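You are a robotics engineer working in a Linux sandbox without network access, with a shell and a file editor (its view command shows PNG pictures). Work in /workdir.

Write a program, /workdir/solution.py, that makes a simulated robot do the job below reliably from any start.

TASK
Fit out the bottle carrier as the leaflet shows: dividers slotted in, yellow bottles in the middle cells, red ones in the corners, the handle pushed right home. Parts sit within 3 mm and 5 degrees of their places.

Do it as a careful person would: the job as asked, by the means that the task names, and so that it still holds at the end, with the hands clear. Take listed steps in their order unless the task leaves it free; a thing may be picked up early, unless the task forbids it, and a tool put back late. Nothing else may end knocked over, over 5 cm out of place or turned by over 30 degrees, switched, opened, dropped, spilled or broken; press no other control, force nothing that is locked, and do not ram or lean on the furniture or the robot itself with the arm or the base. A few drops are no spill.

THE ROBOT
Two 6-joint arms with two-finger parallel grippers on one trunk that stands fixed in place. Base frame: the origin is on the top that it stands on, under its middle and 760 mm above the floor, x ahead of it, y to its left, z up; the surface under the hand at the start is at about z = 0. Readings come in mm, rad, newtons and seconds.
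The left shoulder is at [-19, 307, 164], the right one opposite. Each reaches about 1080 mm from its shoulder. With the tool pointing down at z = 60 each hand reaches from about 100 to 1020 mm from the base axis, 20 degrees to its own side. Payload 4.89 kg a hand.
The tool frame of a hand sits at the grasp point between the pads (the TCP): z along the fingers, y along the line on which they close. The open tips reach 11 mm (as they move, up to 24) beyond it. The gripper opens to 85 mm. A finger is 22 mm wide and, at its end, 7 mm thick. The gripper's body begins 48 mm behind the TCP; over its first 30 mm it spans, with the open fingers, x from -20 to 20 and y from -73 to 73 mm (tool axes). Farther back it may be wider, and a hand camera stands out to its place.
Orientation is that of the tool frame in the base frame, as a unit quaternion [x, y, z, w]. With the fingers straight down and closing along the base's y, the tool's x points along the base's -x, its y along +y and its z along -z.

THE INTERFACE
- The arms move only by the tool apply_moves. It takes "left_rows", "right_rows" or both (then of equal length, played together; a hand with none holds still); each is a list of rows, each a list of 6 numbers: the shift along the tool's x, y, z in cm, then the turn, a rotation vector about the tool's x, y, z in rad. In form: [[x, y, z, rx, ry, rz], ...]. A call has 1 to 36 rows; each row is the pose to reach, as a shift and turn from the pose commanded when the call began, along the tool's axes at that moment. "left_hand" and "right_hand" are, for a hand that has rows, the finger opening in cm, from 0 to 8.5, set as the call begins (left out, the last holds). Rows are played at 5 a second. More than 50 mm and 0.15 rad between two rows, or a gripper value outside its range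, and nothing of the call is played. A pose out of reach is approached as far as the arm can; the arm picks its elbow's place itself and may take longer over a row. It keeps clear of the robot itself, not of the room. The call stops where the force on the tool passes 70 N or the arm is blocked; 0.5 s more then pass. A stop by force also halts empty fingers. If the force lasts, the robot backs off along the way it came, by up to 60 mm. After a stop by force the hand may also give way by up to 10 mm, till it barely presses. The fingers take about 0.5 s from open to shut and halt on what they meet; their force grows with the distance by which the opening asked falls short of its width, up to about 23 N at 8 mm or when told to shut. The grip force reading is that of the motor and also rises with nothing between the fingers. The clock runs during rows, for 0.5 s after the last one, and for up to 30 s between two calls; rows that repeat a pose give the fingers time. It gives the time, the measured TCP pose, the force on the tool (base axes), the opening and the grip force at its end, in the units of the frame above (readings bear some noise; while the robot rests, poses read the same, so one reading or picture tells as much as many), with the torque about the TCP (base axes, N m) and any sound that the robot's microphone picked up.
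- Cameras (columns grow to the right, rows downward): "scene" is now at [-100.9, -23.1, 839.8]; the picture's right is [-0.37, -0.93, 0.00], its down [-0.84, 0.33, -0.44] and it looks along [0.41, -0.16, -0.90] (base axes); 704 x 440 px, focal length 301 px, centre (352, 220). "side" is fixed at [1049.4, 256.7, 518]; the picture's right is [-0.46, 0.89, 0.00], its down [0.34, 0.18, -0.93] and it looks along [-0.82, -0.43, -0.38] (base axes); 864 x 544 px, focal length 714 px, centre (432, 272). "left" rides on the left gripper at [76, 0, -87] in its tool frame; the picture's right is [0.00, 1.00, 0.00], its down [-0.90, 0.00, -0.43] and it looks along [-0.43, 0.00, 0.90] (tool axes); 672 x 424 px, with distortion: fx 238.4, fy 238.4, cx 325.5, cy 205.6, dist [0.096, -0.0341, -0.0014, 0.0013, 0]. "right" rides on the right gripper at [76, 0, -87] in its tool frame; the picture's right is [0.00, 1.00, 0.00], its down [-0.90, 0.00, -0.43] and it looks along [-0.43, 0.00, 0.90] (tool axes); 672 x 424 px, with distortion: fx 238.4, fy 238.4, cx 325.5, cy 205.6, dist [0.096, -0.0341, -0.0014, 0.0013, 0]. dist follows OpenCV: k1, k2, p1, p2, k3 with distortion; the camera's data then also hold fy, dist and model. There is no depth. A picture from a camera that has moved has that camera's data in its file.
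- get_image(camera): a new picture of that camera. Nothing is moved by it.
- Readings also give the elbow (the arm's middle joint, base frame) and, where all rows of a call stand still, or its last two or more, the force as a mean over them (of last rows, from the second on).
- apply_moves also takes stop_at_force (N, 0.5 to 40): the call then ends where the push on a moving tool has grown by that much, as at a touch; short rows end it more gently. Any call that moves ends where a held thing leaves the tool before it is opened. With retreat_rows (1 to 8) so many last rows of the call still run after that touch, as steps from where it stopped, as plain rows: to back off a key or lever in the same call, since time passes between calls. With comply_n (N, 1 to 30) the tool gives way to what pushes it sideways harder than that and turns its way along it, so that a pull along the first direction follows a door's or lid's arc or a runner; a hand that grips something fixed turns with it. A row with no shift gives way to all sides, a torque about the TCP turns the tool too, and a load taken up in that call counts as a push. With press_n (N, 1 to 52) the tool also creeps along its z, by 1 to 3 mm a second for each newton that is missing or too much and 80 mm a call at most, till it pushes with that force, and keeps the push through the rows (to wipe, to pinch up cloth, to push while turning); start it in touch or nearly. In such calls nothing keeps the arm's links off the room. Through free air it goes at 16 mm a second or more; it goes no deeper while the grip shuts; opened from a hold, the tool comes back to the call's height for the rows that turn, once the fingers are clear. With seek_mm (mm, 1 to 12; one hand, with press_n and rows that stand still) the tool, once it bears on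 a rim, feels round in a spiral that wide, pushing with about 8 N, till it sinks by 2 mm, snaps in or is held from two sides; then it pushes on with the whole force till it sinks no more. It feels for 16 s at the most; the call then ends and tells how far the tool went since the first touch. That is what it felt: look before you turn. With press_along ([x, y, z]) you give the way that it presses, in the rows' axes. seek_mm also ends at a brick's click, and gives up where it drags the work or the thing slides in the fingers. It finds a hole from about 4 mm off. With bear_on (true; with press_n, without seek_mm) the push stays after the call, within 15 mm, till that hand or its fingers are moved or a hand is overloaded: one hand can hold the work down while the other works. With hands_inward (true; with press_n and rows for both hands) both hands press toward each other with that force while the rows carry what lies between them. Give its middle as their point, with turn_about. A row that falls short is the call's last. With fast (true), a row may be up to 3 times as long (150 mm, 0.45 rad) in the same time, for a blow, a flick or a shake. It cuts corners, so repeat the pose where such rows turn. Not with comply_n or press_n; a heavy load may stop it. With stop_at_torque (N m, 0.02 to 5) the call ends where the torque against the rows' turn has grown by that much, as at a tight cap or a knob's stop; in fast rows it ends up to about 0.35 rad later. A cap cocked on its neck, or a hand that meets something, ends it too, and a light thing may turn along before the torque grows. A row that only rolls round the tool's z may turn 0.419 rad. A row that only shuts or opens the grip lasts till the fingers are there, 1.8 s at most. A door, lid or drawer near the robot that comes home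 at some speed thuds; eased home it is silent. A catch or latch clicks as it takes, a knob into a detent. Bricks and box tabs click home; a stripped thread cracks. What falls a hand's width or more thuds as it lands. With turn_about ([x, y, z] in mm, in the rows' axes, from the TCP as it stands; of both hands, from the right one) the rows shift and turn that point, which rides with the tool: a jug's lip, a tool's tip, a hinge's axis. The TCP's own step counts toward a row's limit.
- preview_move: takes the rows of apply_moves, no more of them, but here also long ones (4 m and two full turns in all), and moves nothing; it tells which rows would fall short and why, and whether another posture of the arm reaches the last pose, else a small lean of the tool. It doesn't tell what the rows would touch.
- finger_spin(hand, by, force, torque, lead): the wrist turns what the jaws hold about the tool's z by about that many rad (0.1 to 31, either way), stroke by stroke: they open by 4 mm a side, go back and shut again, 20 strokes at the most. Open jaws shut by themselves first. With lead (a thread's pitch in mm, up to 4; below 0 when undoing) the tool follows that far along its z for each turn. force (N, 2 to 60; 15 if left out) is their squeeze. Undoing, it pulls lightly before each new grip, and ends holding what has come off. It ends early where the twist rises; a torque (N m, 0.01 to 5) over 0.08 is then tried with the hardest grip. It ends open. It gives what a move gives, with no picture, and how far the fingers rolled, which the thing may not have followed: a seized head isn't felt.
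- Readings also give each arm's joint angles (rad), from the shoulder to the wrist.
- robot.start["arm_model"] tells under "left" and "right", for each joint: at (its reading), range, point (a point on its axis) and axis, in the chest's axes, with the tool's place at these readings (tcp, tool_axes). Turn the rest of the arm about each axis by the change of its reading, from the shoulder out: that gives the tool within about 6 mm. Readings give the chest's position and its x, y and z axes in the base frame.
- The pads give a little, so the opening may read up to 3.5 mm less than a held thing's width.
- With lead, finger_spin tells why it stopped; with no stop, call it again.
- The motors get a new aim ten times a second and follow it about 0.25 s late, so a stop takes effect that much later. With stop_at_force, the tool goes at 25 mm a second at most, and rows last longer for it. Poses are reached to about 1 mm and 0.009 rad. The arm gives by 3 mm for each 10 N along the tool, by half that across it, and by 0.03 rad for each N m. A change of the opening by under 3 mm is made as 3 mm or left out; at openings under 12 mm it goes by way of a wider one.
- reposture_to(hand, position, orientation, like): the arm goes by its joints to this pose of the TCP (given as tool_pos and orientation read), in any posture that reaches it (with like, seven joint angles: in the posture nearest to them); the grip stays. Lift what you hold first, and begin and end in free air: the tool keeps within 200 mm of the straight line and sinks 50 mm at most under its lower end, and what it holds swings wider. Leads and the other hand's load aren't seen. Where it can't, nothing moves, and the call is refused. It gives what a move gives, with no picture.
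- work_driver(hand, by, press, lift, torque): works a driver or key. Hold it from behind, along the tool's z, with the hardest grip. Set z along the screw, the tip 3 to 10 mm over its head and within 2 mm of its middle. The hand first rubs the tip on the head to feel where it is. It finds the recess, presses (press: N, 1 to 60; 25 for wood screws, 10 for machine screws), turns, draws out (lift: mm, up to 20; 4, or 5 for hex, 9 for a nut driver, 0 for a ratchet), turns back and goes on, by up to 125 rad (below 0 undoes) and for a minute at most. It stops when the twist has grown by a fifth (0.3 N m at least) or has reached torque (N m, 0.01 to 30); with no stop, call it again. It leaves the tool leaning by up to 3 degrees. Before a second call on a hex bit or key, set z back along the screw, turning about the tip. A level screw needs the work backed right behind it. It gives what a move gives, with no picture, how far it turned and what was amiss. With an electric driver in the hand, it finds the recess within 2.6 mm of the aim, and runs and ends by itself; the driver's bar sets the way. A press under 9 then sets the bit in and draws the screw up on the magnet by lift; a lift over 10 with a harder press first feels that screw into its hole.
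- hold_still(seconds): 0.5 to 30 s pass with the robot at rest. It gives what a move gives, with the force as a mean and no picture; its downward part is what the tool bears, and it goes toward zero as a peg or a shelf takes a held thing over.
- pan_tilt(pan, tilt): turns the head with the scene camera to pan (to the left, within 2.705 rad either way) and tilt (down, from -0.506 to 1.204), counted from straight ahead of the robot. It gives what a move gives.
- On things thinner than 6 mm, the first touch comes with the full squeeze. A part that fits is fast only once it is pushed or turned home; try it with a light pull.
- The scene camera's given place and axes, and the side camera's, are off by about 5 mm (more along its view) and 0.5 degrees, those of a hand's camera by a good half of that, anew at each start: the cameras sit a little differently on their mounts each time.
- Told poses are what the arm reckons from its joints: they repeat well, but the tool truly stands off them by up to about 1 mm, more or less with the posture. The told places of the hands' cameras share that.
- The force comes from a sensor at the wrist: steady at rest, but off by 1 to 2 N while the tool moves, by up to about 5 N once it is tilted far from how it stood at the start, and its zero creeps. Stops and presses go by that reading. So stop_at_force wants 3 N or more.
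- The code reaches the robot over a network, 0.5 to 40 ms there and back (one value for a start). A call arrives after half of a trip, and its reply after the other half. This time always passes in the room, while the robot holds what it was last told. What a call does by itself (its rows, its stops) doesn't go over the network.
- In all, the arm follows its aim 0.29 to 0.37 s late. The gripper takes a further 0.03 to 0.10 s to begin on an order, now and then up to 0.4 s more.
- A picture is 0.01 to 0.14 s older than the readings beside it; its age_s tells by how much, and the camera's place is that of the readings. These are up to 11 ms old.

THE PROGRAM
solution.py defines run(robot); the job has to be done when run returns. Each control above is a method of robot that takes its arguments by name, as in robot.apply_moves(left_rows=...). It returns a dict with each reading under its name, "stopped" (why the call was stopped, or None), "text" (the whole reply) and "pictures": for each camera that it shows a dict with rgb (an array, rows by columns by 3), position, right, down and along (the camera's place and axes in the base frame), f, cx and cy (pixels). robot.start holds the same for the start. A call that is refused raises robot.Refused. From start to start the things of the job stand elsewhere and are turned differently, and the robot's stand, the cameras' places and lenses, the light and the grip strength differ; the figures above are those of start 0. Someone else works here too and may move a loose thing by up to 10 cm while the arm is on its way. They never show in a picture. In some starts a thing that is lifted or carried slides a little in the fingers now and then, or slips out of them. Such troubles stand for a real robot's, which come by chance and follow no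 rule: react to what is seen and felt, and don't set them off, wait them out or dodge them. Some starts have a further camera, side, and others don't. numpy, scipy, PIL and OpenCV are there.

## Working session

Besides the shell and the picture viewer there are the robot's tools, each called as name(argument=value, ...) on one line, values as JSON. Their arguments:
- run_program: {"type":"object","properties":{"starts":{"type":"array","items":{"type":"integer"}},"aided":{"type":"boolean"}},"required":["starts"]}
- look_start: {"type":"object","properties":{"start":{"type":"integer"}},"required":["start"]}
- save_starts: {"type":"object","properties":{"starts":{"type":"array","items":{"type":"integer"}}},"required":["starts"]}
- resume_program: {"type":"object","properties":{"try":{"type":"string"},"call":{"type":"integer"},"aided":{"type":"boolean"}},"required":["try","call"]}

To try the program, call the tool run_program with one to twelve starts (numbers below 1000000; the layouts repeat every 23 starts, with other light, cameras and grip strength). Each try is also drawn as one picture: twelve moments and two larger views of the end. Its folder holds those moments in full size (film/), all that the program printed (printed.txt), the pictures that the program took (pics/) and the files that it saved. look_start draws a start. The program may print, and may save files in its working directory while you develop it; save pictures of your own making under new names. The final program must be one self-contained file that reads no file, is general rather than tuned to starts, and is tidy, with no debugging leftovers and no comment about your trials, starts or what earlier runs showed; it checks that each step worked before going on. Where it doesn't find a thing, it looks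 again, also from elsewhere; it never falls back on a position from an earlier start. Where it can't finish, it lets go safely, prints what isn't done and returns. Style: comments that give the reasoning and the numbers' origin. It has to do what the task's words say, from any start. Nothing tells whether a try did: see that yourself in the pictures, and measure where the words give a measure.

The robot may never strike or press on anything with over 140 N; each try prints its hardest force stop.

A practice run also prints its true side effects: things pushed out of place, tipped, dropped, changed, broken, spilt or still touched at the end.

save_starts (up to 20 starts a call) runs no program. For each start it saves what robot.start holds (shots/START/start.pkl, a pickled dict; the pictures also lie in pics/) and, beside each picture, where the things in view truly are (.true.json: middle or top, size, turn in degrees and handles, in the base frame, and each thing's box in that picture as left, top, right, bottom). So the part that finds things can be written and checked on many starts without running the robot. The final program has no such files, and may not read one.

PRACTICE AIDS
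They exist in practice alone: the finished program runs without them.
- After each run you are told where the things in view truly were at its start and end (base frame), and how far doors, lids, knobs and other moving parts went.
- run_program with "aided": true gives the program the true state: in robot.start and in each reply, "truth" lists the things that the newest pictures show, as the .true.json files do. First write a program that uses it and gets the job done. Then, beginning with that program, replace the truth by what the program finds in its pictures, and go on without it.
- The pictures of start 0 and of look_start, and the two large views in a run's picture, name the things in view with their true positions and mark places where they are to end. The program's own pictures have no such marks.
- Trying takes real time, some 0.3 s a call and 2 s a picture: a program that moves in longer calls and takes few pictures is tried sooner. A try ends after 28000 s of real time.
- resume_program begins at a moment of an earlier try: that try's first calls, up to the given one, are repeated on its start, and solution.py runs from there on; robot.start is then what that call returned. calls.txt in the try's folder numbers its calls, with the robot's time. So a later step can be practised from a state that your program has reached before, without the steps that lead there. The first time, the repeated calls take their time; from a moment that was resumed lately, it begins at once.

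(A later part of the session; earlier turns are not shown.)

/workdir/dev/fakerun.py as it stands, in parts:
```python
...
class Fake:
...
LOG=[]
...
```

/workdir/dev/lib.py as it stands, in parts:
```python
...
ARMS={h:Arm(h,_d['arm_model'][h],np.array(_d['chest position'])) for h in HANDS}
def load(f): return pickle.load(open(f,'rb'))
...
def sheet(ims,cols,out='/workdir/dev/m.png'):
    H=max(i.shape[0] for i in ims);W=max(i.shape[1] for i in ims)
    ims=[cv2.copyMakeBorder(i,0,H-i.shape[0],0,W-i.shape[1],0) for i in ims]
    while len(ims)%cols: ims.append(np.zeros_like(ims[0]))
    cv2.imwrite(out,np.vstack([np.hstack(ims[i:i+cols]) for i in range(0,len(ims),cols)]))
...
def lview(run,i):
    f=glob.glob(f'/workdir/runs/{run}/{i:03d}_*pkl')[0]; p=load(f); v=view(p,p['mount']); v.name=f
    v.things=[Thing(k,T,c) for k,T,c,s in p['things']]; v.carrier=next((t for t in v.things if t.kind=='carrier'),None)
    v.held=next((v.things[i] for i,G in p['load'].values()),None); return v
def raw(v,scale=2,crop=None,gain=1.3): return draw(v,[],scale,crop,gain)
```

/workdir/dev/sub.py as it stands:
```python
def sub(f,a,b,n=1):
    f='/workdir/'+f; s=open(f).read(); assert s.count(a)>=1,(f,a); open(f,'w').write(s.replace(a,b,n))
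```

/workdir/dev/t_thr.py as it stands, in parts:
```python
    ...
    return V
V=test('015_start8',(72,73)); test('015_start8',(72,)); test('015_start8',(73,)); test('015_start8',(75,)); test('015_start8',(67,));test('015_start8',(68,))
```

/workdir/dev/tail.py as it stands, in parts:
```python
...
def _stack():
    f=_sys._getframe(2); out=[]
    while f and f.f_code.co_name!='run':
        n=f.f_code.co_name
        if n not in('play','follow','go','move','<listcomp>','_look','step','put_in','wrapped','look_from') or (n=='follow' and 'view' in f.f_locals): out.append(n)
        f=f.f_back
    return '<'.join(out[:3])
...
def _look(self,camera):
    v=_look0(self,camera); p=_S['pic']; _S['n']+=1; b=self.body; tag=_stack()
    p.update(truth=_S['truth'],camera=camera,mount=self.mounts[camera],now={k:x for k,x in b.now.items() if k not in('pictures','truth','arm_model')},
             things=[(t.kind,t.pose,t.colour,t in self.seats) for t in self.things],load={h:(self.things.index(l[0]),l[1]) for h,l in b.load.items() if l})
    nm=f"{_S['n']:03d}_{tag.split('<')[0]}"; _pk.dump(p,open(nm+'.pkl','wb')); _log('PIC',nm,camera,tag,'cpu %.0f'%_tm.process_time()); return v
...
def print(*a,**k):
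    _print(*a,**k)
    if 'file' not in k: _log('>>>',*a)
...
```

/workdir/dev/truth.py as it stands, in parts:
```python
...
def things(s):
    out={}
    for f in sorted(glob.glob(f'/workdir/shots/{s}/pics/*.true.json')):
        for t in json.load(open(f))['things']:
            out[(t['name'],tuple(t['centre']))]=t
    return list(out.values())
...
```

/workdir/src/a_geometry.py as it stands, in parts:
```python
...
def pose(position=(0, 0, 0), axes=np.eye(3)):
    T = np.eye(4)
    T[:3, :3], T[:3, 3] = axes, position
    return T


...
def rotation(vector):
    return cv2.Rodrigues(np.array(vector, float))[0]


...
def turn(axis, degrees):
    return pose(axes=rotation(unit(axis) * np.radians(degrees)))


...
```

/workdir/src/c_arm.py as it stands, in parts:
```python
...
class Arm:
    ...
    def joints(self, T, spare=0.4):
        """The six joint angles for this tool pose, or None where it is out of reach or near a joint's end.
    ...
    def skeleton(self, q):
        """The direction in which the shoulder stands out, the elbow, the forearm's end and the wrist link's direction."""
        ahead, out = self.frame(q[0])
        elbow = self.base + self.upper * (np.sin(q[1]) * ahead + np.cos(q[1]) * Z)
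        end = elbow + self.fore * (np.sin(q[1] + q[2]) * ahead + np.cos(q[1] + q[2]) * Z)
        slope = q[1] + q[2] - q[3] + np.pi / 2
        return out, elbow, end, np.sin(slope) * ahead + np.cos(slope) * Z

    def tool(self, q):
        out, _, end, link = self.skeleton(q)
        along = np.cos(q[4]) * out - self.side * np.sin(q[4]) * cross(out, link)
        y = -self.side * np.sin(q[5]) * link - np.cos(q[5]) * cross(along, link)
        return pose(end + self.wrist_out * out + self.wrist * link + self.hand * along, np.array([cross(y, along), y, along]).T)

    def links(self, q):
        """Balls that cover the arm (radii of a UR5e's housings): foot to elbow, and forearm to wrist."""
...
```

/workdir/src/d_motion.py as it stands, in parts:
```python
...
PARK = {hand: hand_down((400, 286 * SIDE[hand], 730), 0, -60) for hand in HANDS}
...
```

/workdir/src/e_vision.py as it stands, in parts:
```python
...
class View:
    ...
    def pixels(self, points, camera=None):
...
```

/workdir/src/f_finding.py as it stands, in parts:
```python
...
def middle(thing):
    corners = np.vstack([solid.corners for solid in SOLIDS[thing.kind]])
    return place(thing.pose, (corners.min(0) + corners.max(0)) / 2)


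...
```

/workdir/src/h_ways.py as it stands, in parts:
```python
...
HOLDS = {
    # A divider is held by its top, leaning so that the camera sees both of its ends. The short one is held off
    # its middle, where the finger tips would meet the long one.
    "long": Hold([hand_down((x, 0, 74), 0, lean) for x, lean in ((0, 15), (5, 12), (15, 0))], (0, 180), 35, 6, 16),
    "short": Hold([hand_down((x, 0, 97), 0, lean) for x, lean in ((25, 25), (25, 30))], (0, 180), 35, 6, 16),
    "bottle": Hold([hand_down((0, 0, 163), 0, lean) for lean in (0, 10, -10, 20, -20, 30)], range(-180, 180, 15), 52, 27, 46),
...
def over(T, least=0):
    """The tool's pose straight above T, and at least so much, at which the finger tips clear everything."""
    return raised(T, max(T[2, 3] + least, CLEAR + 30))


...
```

```bash
cd /workdir; python - <<'E'
import sys; sys.path.insert(0,'dev')
from sub import sub
sub('dev/tail.py',"things=[(t.kind,t.pose,t.colour,t in self.seats) for t in self.things],load={h:(self.things.index(l[0]),l[1])","things=[(t.kind,t.pose,t.colour,t in self.seats) for t in al],load={h:(al.index(l[0]),l[1])")
sub('dev/tail.py',"b=self.body; tag=_stack()","b=self.body; tag=_stack(); al=self.things+[l[0] for l in b.load.values() if l and l[0] not in self.things]")
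E
grep -n -A75 "STEP ('long'" runs/018_start3/log.txt | cut -c1-200 | grep -v "travel<\|calibrate"
```

```text
50:=== STEP ('long', None) [0.0, 0.0, 8.0]
51-CHOSE long [379.0, 181.0, 52.0] 7.5 ('left', [0.0, 0.0, 74.0], 'lean', 15.0) cpu 13
53-PIC 012_review left review<take<_step cpu 13
54-      fit short s0.64 n123 [0.8, -0.3, -0.3, 0.3] sd[0.31, 0.27, 0.43, 0.31] ERR[0.7, 0.5, -0.4] tilt 0/0.0 dyaw -0.1 refit
55-      fit short s0.64 n123 [1.5, -0.2, -0.1, 0.1] sd[0.39, 0.34, 0.49, 0.32] ERR[1.4, 0.6, -0.2] tilt 0/0.0 dyaw -0.3 refit
56-      fit short s0.68 n149 [0.2, -0.7, -0.0, 0.5] sd[0.33, 0.16, 0.48, 0.18] ERR[0.1, -0.4, 0.7] tilt 0/0.0 dyaw -0.3 refit
57-      fit short s0.70 n147 [1.3, -0.6, -0.1, 0.5] sd[0.43, 0.18, 0.49, 0.19] ERR[1.1, -0.3, 0.6] tilt 0/0.0 dyaw -0.3 refit
58-      fit long s0.53 n66 [-0.4, 0.1, -0.1, -0.1] sd[0.27, 0.29, 0.48, 0.31] ERR[-0.2, -0.7, 0.1] tilt 0/0.0 dyaw -0.4 refit
59-      fit long s0.53 n66 [-0.6, 0.1, -0.1, -0.1] sd[0.32, 0.35, 0.49, 0.31] ERR[-0.4, -0.6, 0.1] tilt 0/0.0 dyaw -0.4 refit
60-      discover long 1 (0.62, 66, [378.7, 180.7, 51.4])
61-  l t78.9 n9 f8.0 p[378.8, 181.4, 143.9] F[-0.8, 0.2, -0.1] M[-0.03, -0.13, -0.03] w35.6 take<_step 
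62-PIC 013_review left review<take<_step cpu 13
63-      fit short s0.39 n58 [0.2, -0.3, 0.1, 0.6] sd[0.44, 0.41, 0.44, 0.48] ERR[0.9, 0.2, -0.3] tilt 0/0.0 dyaw 0.5 refit
64-      fit short s0.55 n58 [3.3, 1.5, -0.2, -0.1] sd[0.66, 0.71, 0.47, 0.67] ERR[4.0, 2.0, -0.6] tilt 0/0.0 dyaw -0.2 refit
65-      discover short 1 None
66-      fit short s0.61 n180 [0.9, 0.1, -0.9, 0.2] sd[0.27, 0.15, 0.38, 0.13] ERR[1.0, -0.3, -0.2] tilt 0/0.0 dyaw -0.1 refit
67-      fit short s0.60 n180 [1.9, 0.4, -0.5, 0.4] sd[0.39, 0.19, 0.46, 0.13] ERR[2.0, 0.0, 0.3] tilt 0/0.0 dyaw 0.1 refit
68-      discover short 1 (0.59, 180, [258.3, 179.0, 59.5])
69-      fit long s0.35 n60 [0.0, 0.4, -0.3, 0.0] sd[0.2, 0.28, 0.44, 0.22] ERR[-0.2, -0.2, -0.2] tilt 0/0.0 dyaw -0.3 refit
70-      fit long s0.42 n60 [-0.0, 1.4, 0.1, 0.1] sd[0.22, 0.25, 0.43, 0.23] ERR[-0.3, 0.7, 0.2] tilt 0/0.0 dyaw -0.3 refit
71-      discover long 1 None
72->>> The long divider: it is not where it was. Looking again.
73-  l t81.9 n4 f p[378.8, 181.4, 143.9] F[-0.8, 0.0, 0.0] M[-0.01, -0.13, -0.03] w50.4 grip<let_go<_step 
74-  l t84.2 n8 f p[378.5, 181.3, 267.9] F[-0.4, 0.1, -0.9] M[0.01, -0.05, -0.02] w50.4 rise<let_go<_step 
75-  l t86.4 n7 f p[378.2, 180.9, 419.8] F[-0.2, -0.1, -0.4] M[0.02, -0.03, -0.03] w50.4 look_down<survey<_step 
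77-PIC 014_look_down scene look_down<survey<_step cpu 15
78-      fit carrier s0.88 n541 [4.8, 8.0, 0.1, 0.0] sd[0.24, 0.19, 0.45, 0.14]  refit
80-PIC 015_survey right survey<_step cpu 15
82-PIC 016_survey right survey<_step cpu 15
85-PIC 017_survey left survey<_step cpu 15
87-PIC 018_survey left survey<_step cpu 15
88-      fit carrier s0.88 n541 [4.8, 8.0, 0.1, 0.0] sd[0.24, 0.19, 0.45, 0.14] ERR[4.3, 4.5, 0.2] tilt 0/0.0 dyaw -0.1 refit
89-      discover bottle 5 (np.float64(0.76), 549, [222.1, -298.7, 96.5])
90-      discover bottle 5 (np.float64(0.7), 536, [222.1, -475.2, 96.0])
91-      discover bottle 5 (np.float64(0.75), 531, [222.1, -386.9, 96.4])
92-      discover bottle 5 (np.float64(0.68), 482, [316.7, -386.8, 96.4])
93-      discover bottle 5 (np.float64(0.66), 650, [327.7, -286.4, 95.6])
94-      discover bottle 5 (np.float64(0.63), 448, [312.2, -499.3, 95.7])
95-      discover handle 5 (np.float64(0.74), 486, [154.5, 157.3, 31.1])
96-      discover long 5 (np.float64(0.76), 793, [379.2, 178.9, 53.1])
97-      discover short 5 (np.float64(0.72), 531, [256.6, 178.5, 59.9])
98-      discover short 5 (np.float64(0.76), 634, [264.8, 90.8, 59.9])
99-   KNOWN carrier None [224.5, -120.5, 110.0] 
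100-   KNOWN bottle yellow [222.1, -298.7, 96.5] 
101-   KNOWN bottle red [222.1, -475.2, 96.0] 
102-   KNOWN bottle red [222.1, -386.9, 96.4] 
103-   KNOWN bottle red [316.7, -386.8, 96.4] 
104-   KNOWN bottle red [327.7, -286.4, 95.6] 
105-   KNOWN bottle yellow [312.2, -499.3, 95.7] 
106-   KNOWN handle None [154.5, 157.3, 31.1] 
107-   KNOWN long None [379.2, 178.9, 53.1] 
108-   KNOWN short None [256.6, 178.5, 59.9] 
109-   KNOWN short None [264.8, 90.8, 59.9] 
110-CHOSE long [379.0, 179.0, 53.0] 7.5 ('left', [0.0, 0.0, 74.0], 'lean', 15.0) cpu 20
112-PIC 019_review left review<take<_step cpu 20
113-      fit short s0.70 n143 [-0.0, -0.2, -0.0, 0.7] sd[0.34, 0.15, 0.48, 0.19] ERR[0.6, -0.8, -0.1] tilt 0/0.0 dyaw -0.3 refit
114-      fit short s0.74 n141 [0.9, -0.1, -0.1, 0.7] sd[0.4, 0.17, 0.49, 0.2] ERR[1.4, -0.7, -0.2] tilt 0/0.0 dyaw -0.3 refit
115-      fit short s0.65 n119 [0.8, -0.5, -0.2, 0.3] sd[0.31, 0.27, 0.43, 0.32] ERR[0.7, 0.3, -0.4] tilt 0/0.0 dyaw -0.0 refit
116-      fit short s0.70 n117 [1.8, -0.4, -0.1, 0.0] sd[0.4, 0.34, 0.49, 0.34] ERR[1.6, 0.4, -0.3] tilt 0/0.0 dyaw -0.2 refit
117-      fit long s0.44 n66 [-0.2, 0.7, -0.1, 0.0] sd[0.27, 0.28, 0.5, 0.3] ERR[0.1, -2.4, 0.9] tilt 0/0.0 dyaw -0.4 refit
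118-      fit long s0.51 n64 [-0.4, 2.4, -0.1, 0.1] sd[0.33, 0.35, 0.49, 0.31] ERR[-0.1, -0.7, 1.0] tilt 0/0.0 dyaw -0.4 refit
119-      discover long 1 (0.6, 64, [378.9, 180.5, 51.3])
120-  l t122.7 n9 f8.0 p[379.3, 181.8, 144.3] F[0.0, 0.4, 0.4] M[-0.09, 0.0, 0.0] w35.6 take<_step 
121-PIC 020_review left review<take<_step cpu 20
122-      fit short s0.53 n180 [0.2, 0.5, -0.4, 0.2] sd[0.27, 0.15, 0.38, 0.12] ERR[0.8, -0.3, -0.6] tilt 0/0.0 dyaw -0.1 refit
123-      fit short s0.55 n180 [1.5, 0.8, -0.6, 0.1] sd[0.39, 0.18, 0.45, 0.13] ERR[2.1, 0.0, -0.7] tilt 0/0.0 dyaw -0.1 refit
124-      discover short 1 (0.55, 180, [258.6, 179.2, 59.7])
125-      fit short s0.40 n58 [0.0, -0.2, 0.1, 0.2] sd[0.44, 0.4, 0.43, 0.48] ERR[0.7, 0.1, -0.3] tilt 0/0.0 dyaw 0.2 refit
```

```bash
cd /workdir; grep -n -A12 "STEP ('handle'" runs/018_start21/log.txt | cut -c1-400; tail -5 runs/018_start21/log.txt | cut -c1-200
```

```text
630:=== STEP ('handle', None) [-117.0, 0.0, 199.0]
631-CHOSE handle [149.0, 138.0, 31.0] 6.0 ('left', [-11.0, -3.0, 158.0], 'lean', 18.0) cpu 47
632-  r t521.2 n23 f p[401.1, -284.3, 730.4] F[-1.1, 0.1, -0.9] M[0.01, -0.24, -0.07] w46.4 travel<park<travel 
633-  l t525.6 n17 f p[186.0, 84.0, 303.6] F[0.6, 1.0, 0.5] M[-0.11, 0.14, -0.04] w39.9 travel<take<_step the left forearm leant on something, up to 62 N hardest press of base, trunk or arm so far: 51 N stops so far: 1 stopped in row 16 (left hand): the arm was blocked (forearm on something outside); the 
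634->>> The handle: the hand did not get over it. Looking again.
635-  l t527.4 n6 f p[186.6, 84.5, 419.4] F[0.7, 1.0, 0.6] M[-0.1, 0.12, -0.04] w39.9 look_down<survey<_step hardest press of base, trunk or arm so far: 51 N stops so far: 1
636-  l t530.8 n14 f p[399.6, 286.6, 729.6] F[0.2, 1.7, 3.3] M[-0.06, 0.44, -0.17] w39.9 travel<park<look_down hardest press of base, trunk or arm so far: 51 N stops so far: 1
637-PIC 079_look_down scene look_down<survey<_step cpu 48
638-      fit carrier s0.74 n481 [0.0, -0.8, -0.6, 0.2] sd[0.28, 0.25, 0.48, 0.18]  refit
639-  r t535.6 n15 f p[379.8, -295.9, 340.3] F[0.4, -0.1, -0.4] M[-0.01, 0.08, 0.02] w46.4 travel<survey<_step hardest press of base, trunk or arm so far: 51 N stops so far: 1
640-PIC 080_survey right survey<_step cpu 48
641-  r t537.4 n6 f p[359.8, -416.6, 339.8] F[-0.2, 0.9, 0.8] M[-0.12, -0.07, 0.08] w46.4 travel<survey<_step hardest press of base, trunk or arm so far: 51 N stops so far: 1
642-PIC 081_survey right survey<_step cpu 48
   KNOWN bottle red [258.4, -51.4, 90.2] seated
   KNOWN bottle red [192.4, -51.6, 90.2] seated
   KNOWN handle None [148.4, 137.7, 30.6] 
>>> Stopped: the handle could not be put in.
>>> Not done: handle.
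```

```bash
cd /workdir; sed -n 126,175p runs/018_start3/log.txt | cut -c1-200 ; grep -n "PRESSED" runs/018_*/log.txt | cut -c1-70; sed -n 1,49p runs/018_start3/log.txt | grep -v " t[0-9]" | cut -c1-160
```

```text
      fit short s0.60 n63 [2.9, 2.1, -0.2, -0.0] sd[0.65, 0.62, 0.46, 0.56] ERR[3.6, 2.4, -0.6] tilt 0/0.0 dyaw -0.1 refit
      discover short 1 None
      fit long s0.34 n60 [-0.4, -0.5, -0.0, -0.0] sd[0.2, 0.22, 0.46, 0.21] ERR[-0.5, -1.1, 1.0] tilt 0/0.0 dyaw -0.4 refit
      fit long s0.50 n64 [-0.6, 1.5, 0.1, -0.0] sd[0.2, 0.25, 0.44, 0.19] ERR[-0.7, 0.9, 1.1] tilt 0/0.0 dyaw -0.4 refit
      discover long 1 None
  l t127.6 n8 f8.0 p[378.3, 182.8, 89.9] F[-0.2, 0.0, 0.1] M[-0.02, -0.02, 0.0] w35.6 take<_step 
  l t129.6 n4 f p[378.4, 182.7, 90.1] F[-0.6, -0.1, 0.9] M[0.0, -0.05, -0.02] w6.0 grip<shut<take 
  l t131.7 n7 f p[378.3, 182.7, 129.2] F[-0.2, -0.1, -1.2] M[0.01, -0.02, -0.01] w6.0 take<_step 
  l t134.4 n10 f p[377.9, 182.7, 312.2] F[-0.2, -0.2, -0.6] M[0.02, -0.02, -0.01] w6.0 take<_step 
  l t137.4 n11 f p[224.9, -120.5, 311.7] F[0.0, 0.3, -0.4] M[-0.04, 0.02, -0.01] w6.0 travel<carry<arrive 
PIC 021_sight left sight<arrive<_step cpu 22
      fit long s0.42 n51 [0.2, -0.0, 1.4, 0.0, 0.4, -0.0] sd[0.19, 0.23, 0.22, 0.17, 0.32, 0.13] ERR[0.1, 2.1, 0.9] tilt 0/0.4 dyaw 0.0 measure_load
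      fit long s0.73 n51 [-4.6, -0.0, 5.2, 0.0, -0.2, -0.0] sd[0.13, 0.24, 0.17, 0.17, 0.26, 0.13] ERR[-1.2, -1.6, -4.0] tilt 0/0.2 dyaw 0.0 measure_load
      fit carrier s0.57 n329 [-1.0, 0.5, -1.5, -0.2] sd[0.13, 0.17, 0.39, 0.14] ERR[-1.5, -3.0, -1.5] tilt 0/0.0 dyaw -0.4 refit
      fit carrier s0.61 n327 [-1.1, 0.6, -1.6, -0.2] sd[0.13, 0.17, 0.39, 0.13] ERR[-1.6, -2.9, -1.6] tilt 0/0.0 dyaw -0.4 refit
      discover carrier 1 (0.62, 328, [223.4, -119.8, 108.3])
  l t145.2 n10 f6 p[225.4, -117.2, 171.5] F[-0.3, -0.2, 0.3] M[-0.01, -0.03, 0.01] w6.0 leg<advance<_step 
PIC 022_sight left sight<leg<advance cpu 22
      fit long s0.69 n51 [0.1, -0.0, -0.0, -0.0, -0.1, -0.0] sd[0.14, 0.23, 0.17, 0.17, 0.25, 0.13] ERR[-0.7, -2.2, -4.1] tilt 0/0.3 dyaw -0.5 measure_load
      fit long s0.69 n51 [0.1, -0.0, 0.0, -0.0, -0.2, -0.0] sd[0.14, 0.23, 0.17, 0.17, 0.26, 0.13] ERR[-0.7, -2.2, -4.2] tilt 0/0.3 dyaw -0.5 measure_load
      fit carrier s0.79 n266 [-0.1, 0.4, -2.2, 0.2] sd[0.08, 0.2, 0.22, 0.07] ERR[-1.6, -2.6, -3.6] tilt 0/0.0 dyaw -0.2 refit
      fit carrier s0.79 n266 [-0.1, 0.6, -2.3, 0.3] sd[0.08, 0.21, 0.22, 0.07] ERR[-1.6, -2.4, -3.8] tilt 0/0.0 dyaw -0.1 refit
  l t148.5 n12 f6 p[223.7, -116.2, 169.7] F[-0.7, 0.4, -0.4] M[-0.03, -0.08, -0.03] w6.0 leg<advance<_step 
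PIC 023_sight left sight<leg<advance cpu 22
      fit long s0.48 n51 [0.2, -0.0, -0.2, 0.0, 0.4, -0.0] sd[0.23, 0.24, 0.3, 0.17, 0.39, 0.13] ERR[-0.6, -1.8, -3.8] tilt 0/0.5 dyaw -0.3 measure_load
      fit long s0.37 n45 [1.8, -0.0, -0.3, 0.0, -1.4, -0.0] sd[0.83, 0.24, 1.59, 0.17, 1.91, 0.13] ERR[-0.6, -1.4, -3.0] tilt 0/1.4 dyaw -0.3 measure_load
      fit long s0.41 n57 [-0.2, -0.1, 4.1, 0.0, -7.3, -0.0] sd[0.3, 0.24, 0.49, 0.17, 0.69, 0.13] ERR[-0.6, -5.7, -7.0] tilt 0/7.3 dyaw -0.2 measure_load
      fit carrier s0.75 n260 [0.6, 0.3, -0.7, 0.2] sd[0.09, 0.2, 0.19, 0.07] ERR[-1.0, -2.3, -4.3] tilt 0/0.0 dyaw -0.0 refit
      fit carrier s0.76 n260 [0.6, 0.4, -0.7, 0.2] sd[0.09, 0.21, 0.19, 0.08] ERR[-0.9, -2.2, -4.4] tilt 0/0.0 dyaw 0.0 refit
  l t151.2 n7 f6 p[224.5, -115.9, 145.5] F[0.1, -0.2, 0.3] M[0.01, -0.07, -0.04] w6.0 leg<advance<_step 
PIC 024_sight left sight<leg<advance cpu 22
      fit long s0.55 n51 [-0.3, 0.0, 0.9, 0.0, -0.8, -0.0] sd[0.19, 0.23, 0.18, 0.17, 0.34, 0.13] ERR[-0.4, -2.4, -5.0] tilt 0/0.7 dyaw 0.2 measure_load
      fit long s0.38 n45 [1.9, -0.0, -0.3, 0.0, -1.5, -0.0] sd[0.81, 0.23, 1.58, 0.17, 1.92, 0.13] ERR[-0.4, -1.0, -3.2] tilt 0/1.4 dyaw 0.1 measure_load
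      fit long s0.47 n51 [0.3, -0.0, 3.6, 0.0, -6.9, -0.0] sd[0.85, 0.23, 1.61, 0.17, 2.22, 0.13] ERR[-0.4, -4.8, -6.7] tilt 0/6.8 dyaw 0.1 measure_load
      fit carrier s0.79 n227 [0.3, 0.2, 0.1, -0.0] sd[0.09, 0.28, 0.15, 0.07] ERR[-0.7, -2.0, -4.2] tilt 0/0.0 dyaw -0.0 refit
      fit carrier s0.80 n227 [0.3, 0.4, 0.0, -0.0] sd[0.09, 0.34, 0.17, 0.07] ERR[-0.7, -1.9, -4.3] tilt 0/0.0 dyaw -0.0 refit
  l t155.4 n8 f12 p[224.5, -116.4, 85.2] F[-0.6, 0.9, 1.9] M[-0.15, -0.05, -0.02] w6.0 leg<advance<_step 
  l t157.2 n6 f8.0 p[224.8, -116.2, 83.9] F[0.1, -0.6, 1.1] M[0.03, -0.01, 0.0] w6.0 leg<advance<_step stopped in row 6 (left hand): TOUCH
PIC 025_sight left sight<leg<advance cpu 23
      fit long s0.69 n51 [0.2, 0.0, 0.3, 0.0, -0.7, -0.0] sd[0.16, 0.22, 0.17, 0.17, 0.28, 0.13] ERR[-0.2, -2.6, -5.8] tilt 0/1.1 dyaw 0.1 measure_load
      fit long s0.52 n45 [2.4, 0.0, -0.9, 0.0, -1.3, -0.0] sd[0.76, 0.21, 1.55, 0.17, 1.93, 0.13] ERR[-0.2, -1.2, -4.0] tilt 0/1.7 dyaw 0.1 measure_load
      fit carrier s0.73 n140 [-0.2, -0.1, -0.3, 0.1] sd[0.07, 0.27, 0.08, 0.06] ERR[-0.9, -2.2, -4.5] tilt 0/0.0 dyaw 0.0 refit
      fit carrier s0.73 n140 [-0.2, -0.2, -0.3, 0.1] sd[0.07, 0.32, 0.08, 0.06] ERR[-0.9, -2.2, -4.5] tilt 0/0.0 dyaw 0.0 refit
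  l t159.1 n4 f p[224.8, -116.2, 83.9] F[-0.2, -0.5, 0.5] M[0.01, -0.02, -0.01] w16.0 grip<release<_step 
  l t162.0 n11 f p[224.6, -116.4, 268.0] F[-0.3, 0.0, -0.6] M[0.01, -0.02, -0.03] w16.0 rise<_step 
  l t164.4 n8 f p[224.3, -119.6, 268.2] F[-0.6, -0.3, -0.1] M[0.04, -0.07, -0.01] w0.0 travel<press<press_down 
  l t171.9 n7 f12 p[224.6, -119.1, 106.9] F[-0.9, -0.3, 1.8] M[-0.04, -0.11, -0.01] w0.0 press<press_down<settle stopped in row 7 (left hand): TOUCH
  l t174.7 n10 f p[224.1, -119.0, 268.0] F[-0.3, -0.5, -0.3] M[0.05, -0.04, -0.01] w0.0 rise<press<press_down 
PRESSED 4.422776077936135
PRESSED None
runs/018_start0/log.txt:108:PRESSED -1.8358530187109494
runs/018_start0/log.txt:170:PRESSED -2.29018179320434
runs/018_start0/log.txt:226:PRESSED -1.8110042609071826
runs/018_start21/log.txt:108:PRESSED 0.04187093994056568
runs/018_start21/log.txt:173:PRESSED -0.07826497184223058
runs/018_start21/log.txt:229:PRESSED -0.15684647412291497
runs/018_start29/log.txt:111:PRESSED -0.7415997109274031
runs/018_start29/log.txt:172:PRESSED -0.9057294744029605
runs/018_start29/log.txt:228:PRESSED -1.2891872838011125
runs/018_start3/log.txt:174:PRESSED 4.422776077936135
runs/018_start3/log.txt:175:PRESSED None
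runs/018_start3/log.txt:176:PRESSED None
runs/018_start3/log.txt:180:PRESSED 3.9227760779361347
runs/018_start3/log.txt:259:PRESSED 4.122776077936123
runs/018_start3/log.txt:260:PRESSED None
runs/018_start3/log.txt:261:PRESSED None
runs/018_start3/log.txt:265:PRESSED 4.122776077936123
runs/018_start3/log.txt:344:PRESSED 4.222776077936132
runs/018_start3/log.txt:345:PRESSED None
runs/018_start3/log.txt:346:PRESSED None
runs/018_start3/log.txt:350:PRESSED 4.022776077936129
runs/018_start3/log.txt:429:PRESSED 4.322776077936126
runs/018_start3/log.txt:430:PRESSED None
runs/018_start3/log.txt:431:PRESSED None
runs/018_start3/log.txt:435:PRESSED 4.222776077936132
runs/018_start38/log.txt:117:PRESSED -2.936589054446358
runs/018_start38/log.txt:252:PRESSED -3.455359579249574
runs/018_start38/log.txt:333:PRESSED -2.955359579249574
runs/018_start38/log.txt:396:PRESSED -2.8865840144397055
PIC 001_look_down scene look_down<survey cpu 0
      discover carrier 1 (0.86, 541, [229.4, -112.8, 110.0])
PIC 002_calibrate right calibrate<survey cpu 1
PIC 003_calibrate right calibrate<survey cpu 1
PIC 004_calibrate right calibrate<survey cpu 1
PIC 005_survey right survey cpu 2
PIC 006_survey right survey cpu 2
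PIC 007_calibrate left calibrate<survey cpu 2
PIC 008_calibrate left calibrate<survey cpu 2
PIC 009_calibrate left calibrate<survey cpu 2
PIC 010_survey left survey cpu 2
PIC 011_survey left survey cpu 2
      fit carrier s0.87 n541 [4.8, 7.8, 0.1, 0.1] sd[0.24, 0.19, 0.45, 0.14] ERR[4.3, 4.3, 0.2] tilt 0/0.0 dyaw -0.1 refit
      discover bottle 11 (np.float64(0.55), 787, [222.3, -475.3, 96.0])
      discover bottle 11 (np.float64(0.61), 959, [222.3, -387.1, 96.3])
      discover bottle 11 (np.float64(0.72), 1009, [222.6, -298.8, 96.2])
      discover bottle 11 (np.float64(0.6), 1020, [316.9, -386.9, 96.1])
      discover bottle 11 (np.float64(0.57), 646, [312.7, -498.9, 95.9])
      discover bottle 11 (np.float64(0.61), 1359, [327.9, -286.9, 96.1])
      discover handle 11 (np.float64(0.78), 1168, [154.1, 157.5, 31.2])
      discover long 11 (np.float64(0.69), 1571, [379.1, 181.3, 52.2])
      discover short 11 (np.float64(0.73), 1275, [264.9, 90.8, 59.9])
      discover short 11 (np.float64(0.65), 1033, [255.9, 179.3, 60.7])
   KNOWN carrier None [224.5, -120.5, 110.0] 
   KNOWN bottle red [222.3, -475.3, 96.0] 
   KNOWN bottle red [222.3, -387.1, 96.3] 
   KNOWN bottle yellow [222.6, -298.8, 96.2] 
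   KNOWN bottle red [316.9, -386.9, 96.1] 
   KNOWN bottle yellow [312.7, -498.9, 95.9] 
   KNOWN bottle red [327.9, -286.9, 96.1] 
   KNOWN handle None [154.1, 157.5, 31.2] 
   KNOWN long None [379.1, 181.3, 52.2] 
   KNOWN short None [264.9, 90.8, 59.9] 
   KNOWN short None [255.9, 179.3, 60.7] 
```

View /workdir/runs/018_start21/film.png

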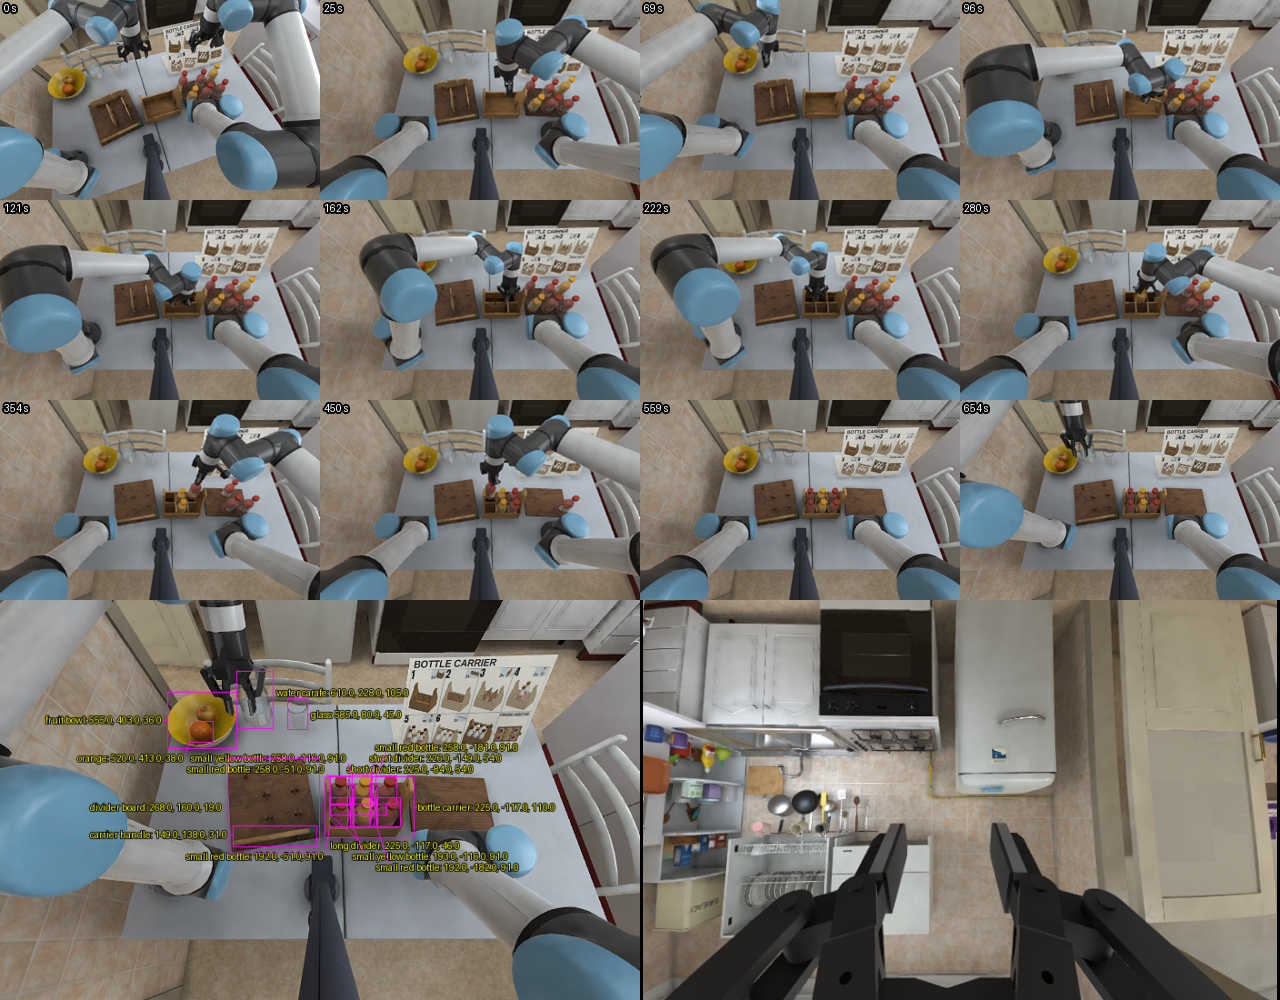

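```bash
cd /workdir; grep "forearm leant" runs/018_start21/log.txt | cut -c1-700 | head -3; grep -c "leant" runs/01[5-8]*/log.txt; cd dev; cat > v.py <<'E'
from lib import *
v=lview('018_start21',79); h=[t for t in v.things if t.kind=='handle'][0]; print(middle(h))
a=ARMS['left']
for sp in (15,-15):
  for g in HOLDS['handle'].grips[-2:]:
    take=turn(Z,sp)@g; T=over(h.pose@take,70); q=a.joints(T)
    if q is None: continue
    q0=a.joints(PARK['left']); print(sp,take[:3,3],T[:3,3],q)
    for s in np.linspace(.7,1,7):
        qq=q0+s*(q-q0); i,o=a.links(qq); b=np.vstack([i,o]); k=np.argmax(b[:,1]+b[:,3])
        print('   ',a.tool(qq)[:3,3],'elbow',a.skeleton(qq)[1],'ymax',b[k,1]+b[k,3],'xmin',(b[:,0]-b[:,3]).min())
for run in ('018_start21','018_start38','015_start8'):
    v=lview(run,1); im=raw(v,2)
    for y in range(400,900,50):
        for z in (0,):
            p=v.pixels(np.array([[-200,y,z],[700,y,z]]))*2; cv2.line(im,tuple(p[0].astype(int)),tuple(p[1].astype(int)),(0,255,0),1); cv2.putText(im,str(y),tuple(p[1].astype(int)),0,.4,(0,0,255))
    globals().setdefault('I',[]).append(im[150:,:600])
sheet(I,3)
E
python v.py
```

```text
  l t525.6 n17 f p[186.0, 84.0, 303.6] F[0.6, 1.0, 0.5] M[-0.11, 0.14, -0.04] w39.9 travel<take<_step the left forearm leant on something, up to 62 N hardest press of base, trunk or arm so far: 51 N stops so far: 1 stopped in row 16 (left hand): the arm was blocked (forearm on something outside); the 
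  l t552.4 n16 f p[162.1, 89.2, 269.8] F[0.9, 1.4, 0.5] M[-0.19, 0.18, -0.05] w39.9 travel<take<_step the left forearm leant on something, up to 64 N hardest press of base, trunk or arm so far: 51 N stops so far: 2 stopped in row 16 (left hand): the arm was blocked (forearm on something outside); the 
  l t578.7 n16 f p[162.7, 101.1, 269.4] F[0.4, 1.2, 1.2] M[-0.14, 0.12, -0.02] w39.9 travel<take<_step the left forearm leant on something, up to 261 N hardest press of base, trunk or arm so far: 244 N stops so far: 3 stopped in row 16 (left hand): the arm was blocked (forearm on something outside); th
runs/015_start0/log.txt:0
runs/015_start15/log.txt:0
runs/015_start6/log.txt:0
runs/015_start8/log.txt:0
runs/016_start0/log.txt:0
runs/017_start0/log.txt:0
runs/018_start0/log.txt:0
runs/018_start21/log.txt:7
runs/018_start29/log.txt:0
runs/018_start3/log.txt:0
runs/018_start38/log.txt:0
[148.95 138.06  30.72]
15 [-11.02  -2.95 163.71] [153.29  95.47 268.  ] [ 1.12 -0.23  1.96  1.49  1.9  -0.19]
    [276.71  90.87 380.64] elbow [-36.71 517.07 566.36] ymax 566.4766769919089 xmin -201.5118013950654
    [256.39  86.69 359.56] elbow [-26.54 517.21 568.63] ymax 567.2306686137149 xmin -197.04348982098952
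    [235.64  84.51 339.34] elbow [-16.65 516.5  570.79] ymax 567.1670445355056 xmin -192.50677196078465
    [214.72  84.33 320.05] elbow [ -7.11 514.98 572.83] ymax 566.3168740662932 xmin -187.95002522707375
    [193.87  86.14 301.7 ] elbow [  2.03 512.68 574.75] ymax 564.715961062966 xmin -183.41977474438596
    [173.32  89.88 284.34] elbow [ 10.7  509.64 576.55] ymax 562.4046020345179 xmin -178.96039258941374
    [153.29  95.47 268.  ] elbow [ 18.85 505.91 578.23] ymax 559.4273193710872 xmin -174.6138129954291
15 [-11.02  -2.95 163.71] [153.29  95.47 268.  ] [ 1.12 -0.23  1.96  1.49  1.9   2.95]
    [276.71  90.87 380.64] elbow [-36.71 517.07 566.36] ymax 566.4766769919089 xmin -201.5118013950654
    [256.39  86.69 359.56] elbow [-26.54 517.21 568.63] ymax 567.2306686137149 xmin -197.04348982098952
    [235.64  84.51 339.34] elbow [-16.65 516.5  570.79] ymax 567.1670445355056 xmin -192.50677196078465
    [214.72  84.33 320.05] elbow [ -7.11 514.98 572.83] ymax 566.3168740662932 xmin -187.95002522707375
    [193.87  86.14 301.7 ] elbow [  2.03 512.68 574.75] ymax 564.715961062966 xmin -183.41977474438596
    [173.32  89.88 284.34] elbow [ 10.7  509.64 576.55] ymax 562.4046020345179 xmin -178.96039258941374
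    [153.29  95.47 268.  ] elbow [ 18.85 505.91 578.23] ymax 559.4273193710872 xmin -174.6138129954291
-15 [-11.02   2.95 163.71] [159.11  96.47 268.  ] [ 0.83 -0.19  1.89  1.3   1.53 -0.62]
    [292.02  97.76 372.85] elbow [-45.23 489.62 569.88] ymax 537.102746968435 xmin -186.8168185278691
    [271.18  92.96 352.44] elbow [-35.99 489.42 572.2 ] ymax 537.2623152962713 xmin -182.64757358071157
    [249.54  89.97 333.14] elbow [-26.93 488.56 574.37] ymax 536.7754655266629 xmin -178.5042694647837
    [227.3   88.82 315.  ] elbow [-18.08 487.04 576.39] ymax 535.656822238522 xmin -174.42089309772683
    [204.68  89.54 298.07] elbow [ -9.49 484.89 578.27] ymax 533.9235762376588 xmin -170.4306263357538
    [181.88  92.1  282.4 ] elbow [ -1.21 482.13 579.99] ymax 531.5954137500627 xmin -166.56570349796885
    [159.11  96.47 268.  ] elbow [  6.74 478.78 581.57] ymax 528.6944362818423 xmin -162.85727307720975
-15 [-11.02   2.95 163.71] [159.11  96.47 268.  ] [ 0.83 -0.19  1.89  1.3   1.53  2.52]
    [292.02  97.76 372.85] elbow [-45.23 489.62 569.88] ymax 537.102746968435 xmin -186.8168185278691
    [271.18  92.96 352.44] elbow [-35.99 489.42 572.2 ] ymax 537.2623152962713 xmin -182.64757358071157
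    [249.54  89.97 333.14] elbow [-26.93 488.56 574.37] ymax 536.7754655266629 xmin -178.5042694647837
    [227.3   88.82 315.  ] elbow [-18.08 487.04 576.39] ymax 535.656822238522 xmin -174.42089309772683
    [204.68  89.54 298.07] elbow [ -9.49 484.89 578.27] ymax 533.9235762376588 xmin -170.4306263357538
    [181.88  92.1  282.4 ] elbow [ -1.21 482.13 579.99] ymax 531.5954137500627 xmin -166.56570349796885
    [159.11  96.47 268.  ] elbow [  6.74 478.78 581.57] ymax 528.6944362818423 xmin -162.85727307720975
```

View /workdir/dev/m.png

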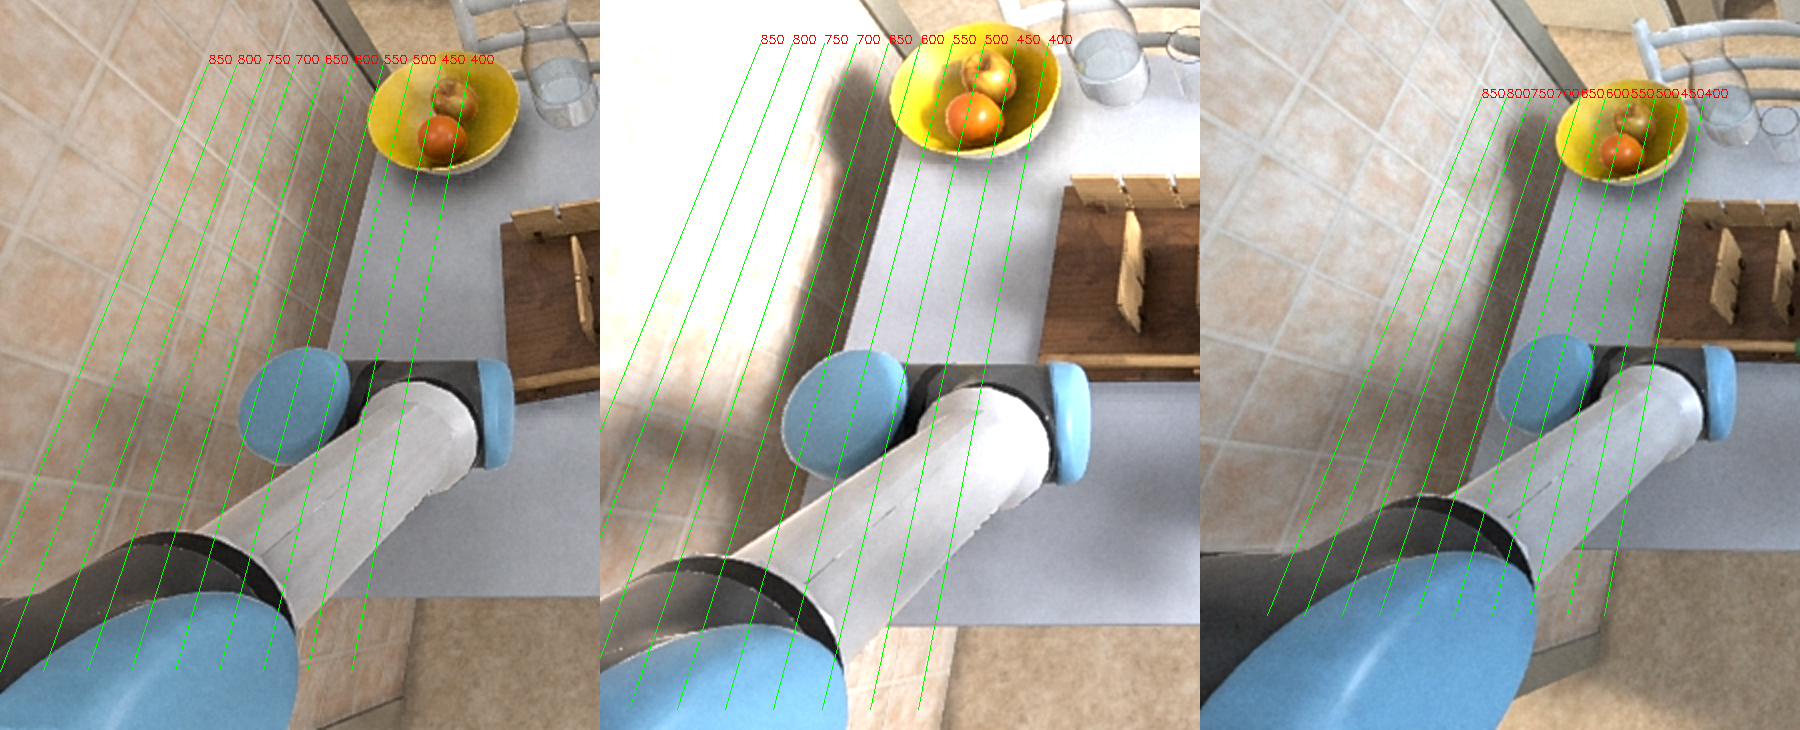

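```bash
cd /workdir; grep "forearm leant" runs/018_start21/log.txt | cut -c1-180; grep CHOSE runs/018_start21/log.txt | tail -5; sed -n 1,3p runs/018_start21/calls.txt | cut -c1-300; cd dev; cat > v.py <<'E'
import fakerun
from fakerun import *
mx={}
_set=Fake.set
def ymax(a,T):
    b=np.vstack(a.links(a.joints(T))); return (b[:,1]+b[:,3]).max()
_am=Fake.apply_moves
def am(s,**a):
    if 'left_rows' in a:
        f=sys._getframe(); names=[]
        while f: names.append(f.f_code.co_name); f=f.f_back
        tag=next(n for n in names if n in('take','arrive','advance','press','push_home','calibrate','survey','park','rise','shows','release'))
        m=max(ymax(s.b.arms['left'],s.T['left']@pose(np.array(r[:3])*10,rotation(r[3:]))) for r in a['left_rows'])
        if m>505: mx[tag]=max(mx.get(tag,0),round(m))
    return _am(s,**a)
Fake.apply_moves=am
for n in map(int,sys.argv[1:]):
    mx.clear(); LOG.clear()
    with contextlib.redirect_stdout(io.StringIO()): run(Fake(n))
    print(n,[round(t['centre'][1]) for t in truth.things(n) if 'carafe' in t['name']],mx,LOG[-2:],flush=True)
E
python v.py 0 1 2 3 4 5 6 7 8 9 10 > /tmp/a.txt & python v.py 11 12 13 14 15 16 17 18 19 20 21 22 > /tmp/b.txt; wait; cat /tmp/a.txt /tmp/b.txt
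```

```text
  l t525.6 n17 f p[186.0, 84.0, 303.6] F[0.6, 1.0, 0.5] M[-0.11, 0.14, -0.04] w39.9 travel<take<_step the left forearm leant on something, up to 62 N hardest press of base, trunk o
  l t552.4 n16 f p[162.1, 89.2, 269.8] F[0.9, 1.4, 0.5] M[-0.19, 0.18, -0.05] w39.9 travel<take<_step the left forearm leant on something, up to 64 N hardest press of base, trunk o
  l t578.7 n16 f p[162.7, 101.1, 269.4] F[0.4, 1.2, 1.2] M[-0.14, 0.12, -0.02] w39.9 travel<take<_step the left forearm leant on something, up to 261 N hardest press of base, trunk
  l t580.0 n7 f p[164.5, 100.0, 315.2] F[1.0, 0.1, 1.5] M[0.04, 0.19, 0.01] w39.9 look_down<survey<_step the left forearm leant on something, up to 64 N hardest press of base, trun
  l t583.8 n16 f p[398.7, 286.6, 730.0] F[-0.2, 2.3, 3.5] M[-0.1, 0.43, -0.24] w39.9 travel<park<look_down the left forearm leant on something, up to 17 N hardest press of base, tr
  l t605.4 n16 f p[162.0, 89.2, 269.9] F[0.4, 1.0, 0.9] M[-0.12, 0.1, -0.01] w39.9 travel<take<_step the left forearm leant on something, up to 66 N hardest press of base, trunk or
  l t632.6 n16 f p[162.6, 89.1, 269.5] F[0.6, 1.5, 1.3] M[-0.16, 0.15, -0.03] w39.9 travel<take<_step the left forearm leant on something, up to 71 N hardest press of base, trunk o
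CHOSE handle [149.0, 138.0, 31.0] 6.0 ('left', [-11.0, -3.0, 158.0], 'lean', 18.0) cpu 47
CHOSE handle [148.0, 138.0, 31.0] 6.0 ('left', [-11.0, -3.0, 158.0], 'lean', 18.0) cpu 49
CHOSE handle [148.0, 138.0, 31.0] 6.0 ('left', [-11.0, -3.0, 158.0], 'lean', 18.0) cpu 51
CHOSE handle [149.0, 137.0, 31.0] 6.0 ('left', [-11.0, -3.0, 158.0], 'lean', 18.0) cpu 53
CHOSE handle [148.0, 138.0, 31.0] 6.0 ('left', [-11.0, -3.0, 158.0], 'lean', 18.0) cpu 55
1 1.9 s apply_moves
2 3.4 s apply_moves
3 6.4 s apply_moves
0 [228] {'survey': 509, 'park': 522, 'take': 623, 'arrive': 617} ['hL5/10', 'hL12/0']
1 [278] {'survey': 514, 'park': 533, 'take': 636, 'arrive': 633, 'rise': 514} ['hL10/0', 'hL12/0']
2 [228] {'survey': 509, 'park': 522, 'take': 676, 'arrive': 662} ['hL5/18', 'hL12/0']
3 [228] {'survey': 509, 'park': 523, 'take': 678, 'arrive': 664} ['hL5/18', 'hL12/0']
4 [228] {'survey': 509, 'park': 523, 'take': 668, 'arrive': 655} ['hL5/18', 'hL12/0']
5 [228] {'survey': 509, 'park': 523, 'take': 625, 'arrive': 619} ['hL5/10', 'hL12/0']
6 [228] {'survey': 509, 'park': 523, 'take': 637, 'arrive': 630} ['hL5/10', 'hL12/0']
7 [228] {'survey': 509, 'park': 523, 'take': 670, 'arrive': 656} ['hL5/18', 'hL12/0']
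8 [328] {'survey': 530, 'take': 623, 'press': 524, 'rise': 546, 'park': 548, 'arrive': 622, 'advance': 535, 'release': 535} ['hL11/10', 'hL12/0']
9 [328] {'survey': 530, 'press': 524, 'rise': 547, 'park': 548, 'take': 610, 'arrive': 608, 'advance': 536, 'release': 536} ['hL11/10', 'hL12/0']
10 [228] {'survey': 509, 'park': 523, 'take': 638, 'arrive': 632} ['hL5/10', 'hL12/0']
11 [328] {'survey': 530, 'take': 625, 'press': 524, 'rise': 547, 'park': 548, 'arrive': 623, 'advance': 535, 'release': 535} ['hL11/10', 'hL12/0']
12 [328] {'survey': 530, 'press': 524, 'rise': 547, 'park': 548, 'take': 628, 'arrive': 625, 'advance': 536, 'release': 536} ['hL11/10', 'hL12/0']
13 [228] {'survey': 509, 'park': 523, 'take': 626, 'arrive': 619} ['hL5/10', 'hL12/0']
14 [328] {'survey': 530, 'press': 524, 'rise': 547, 'park': 548, 'take': 629, 'arrive': 625, 'advance': 535, 'release': 535} ['hL11/10', 'hL12/0']
15 [278] {'survey': 514, 'park': 533, 'take': 624, 'arrive': 620, 'rise': 515} ['hL10/0', 'hL12/0']
16 [278] {'survey': 514, 'park': 533, 'take': 629, 'arrive': 623, 'rise': 514} ['hL10/0', 'hL12/0']
17 [228] {'survey': 509, 'park': 523, 'take': 626, 'arrive': 621} ['hL5/10', 'hL12/0']
18 [328] {'survey': 530, 'press': 524, 'rise': 547, 'park': 548, 'take': 623, 'arrive': 619, 'advance': 535, 'release': 535} ['hL11/10', 'hL12/0']
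19 [328] {'survey': 530, 'press': 524, 'rise': 547, 'park': 548, 'take': 624, 'arrive': 621, 'advance': 535, 'release': 535} ['hL11/10', 'hL12/0']
20 [] {'survey': 509, 'park': 523, 'take': 676, 'arrive': 662} ['hL5/18', 'hL12/0']
21 [228] {'survey': 509, 'park': 523, 'take': 633, 'arrive': 624} ['hL5/10', 'hL12/0']
22 [228] {'survey': 509, 'park': 523, 'take': 666, 'arrive': 652} ['hL5/18', 'hL12/0']
```

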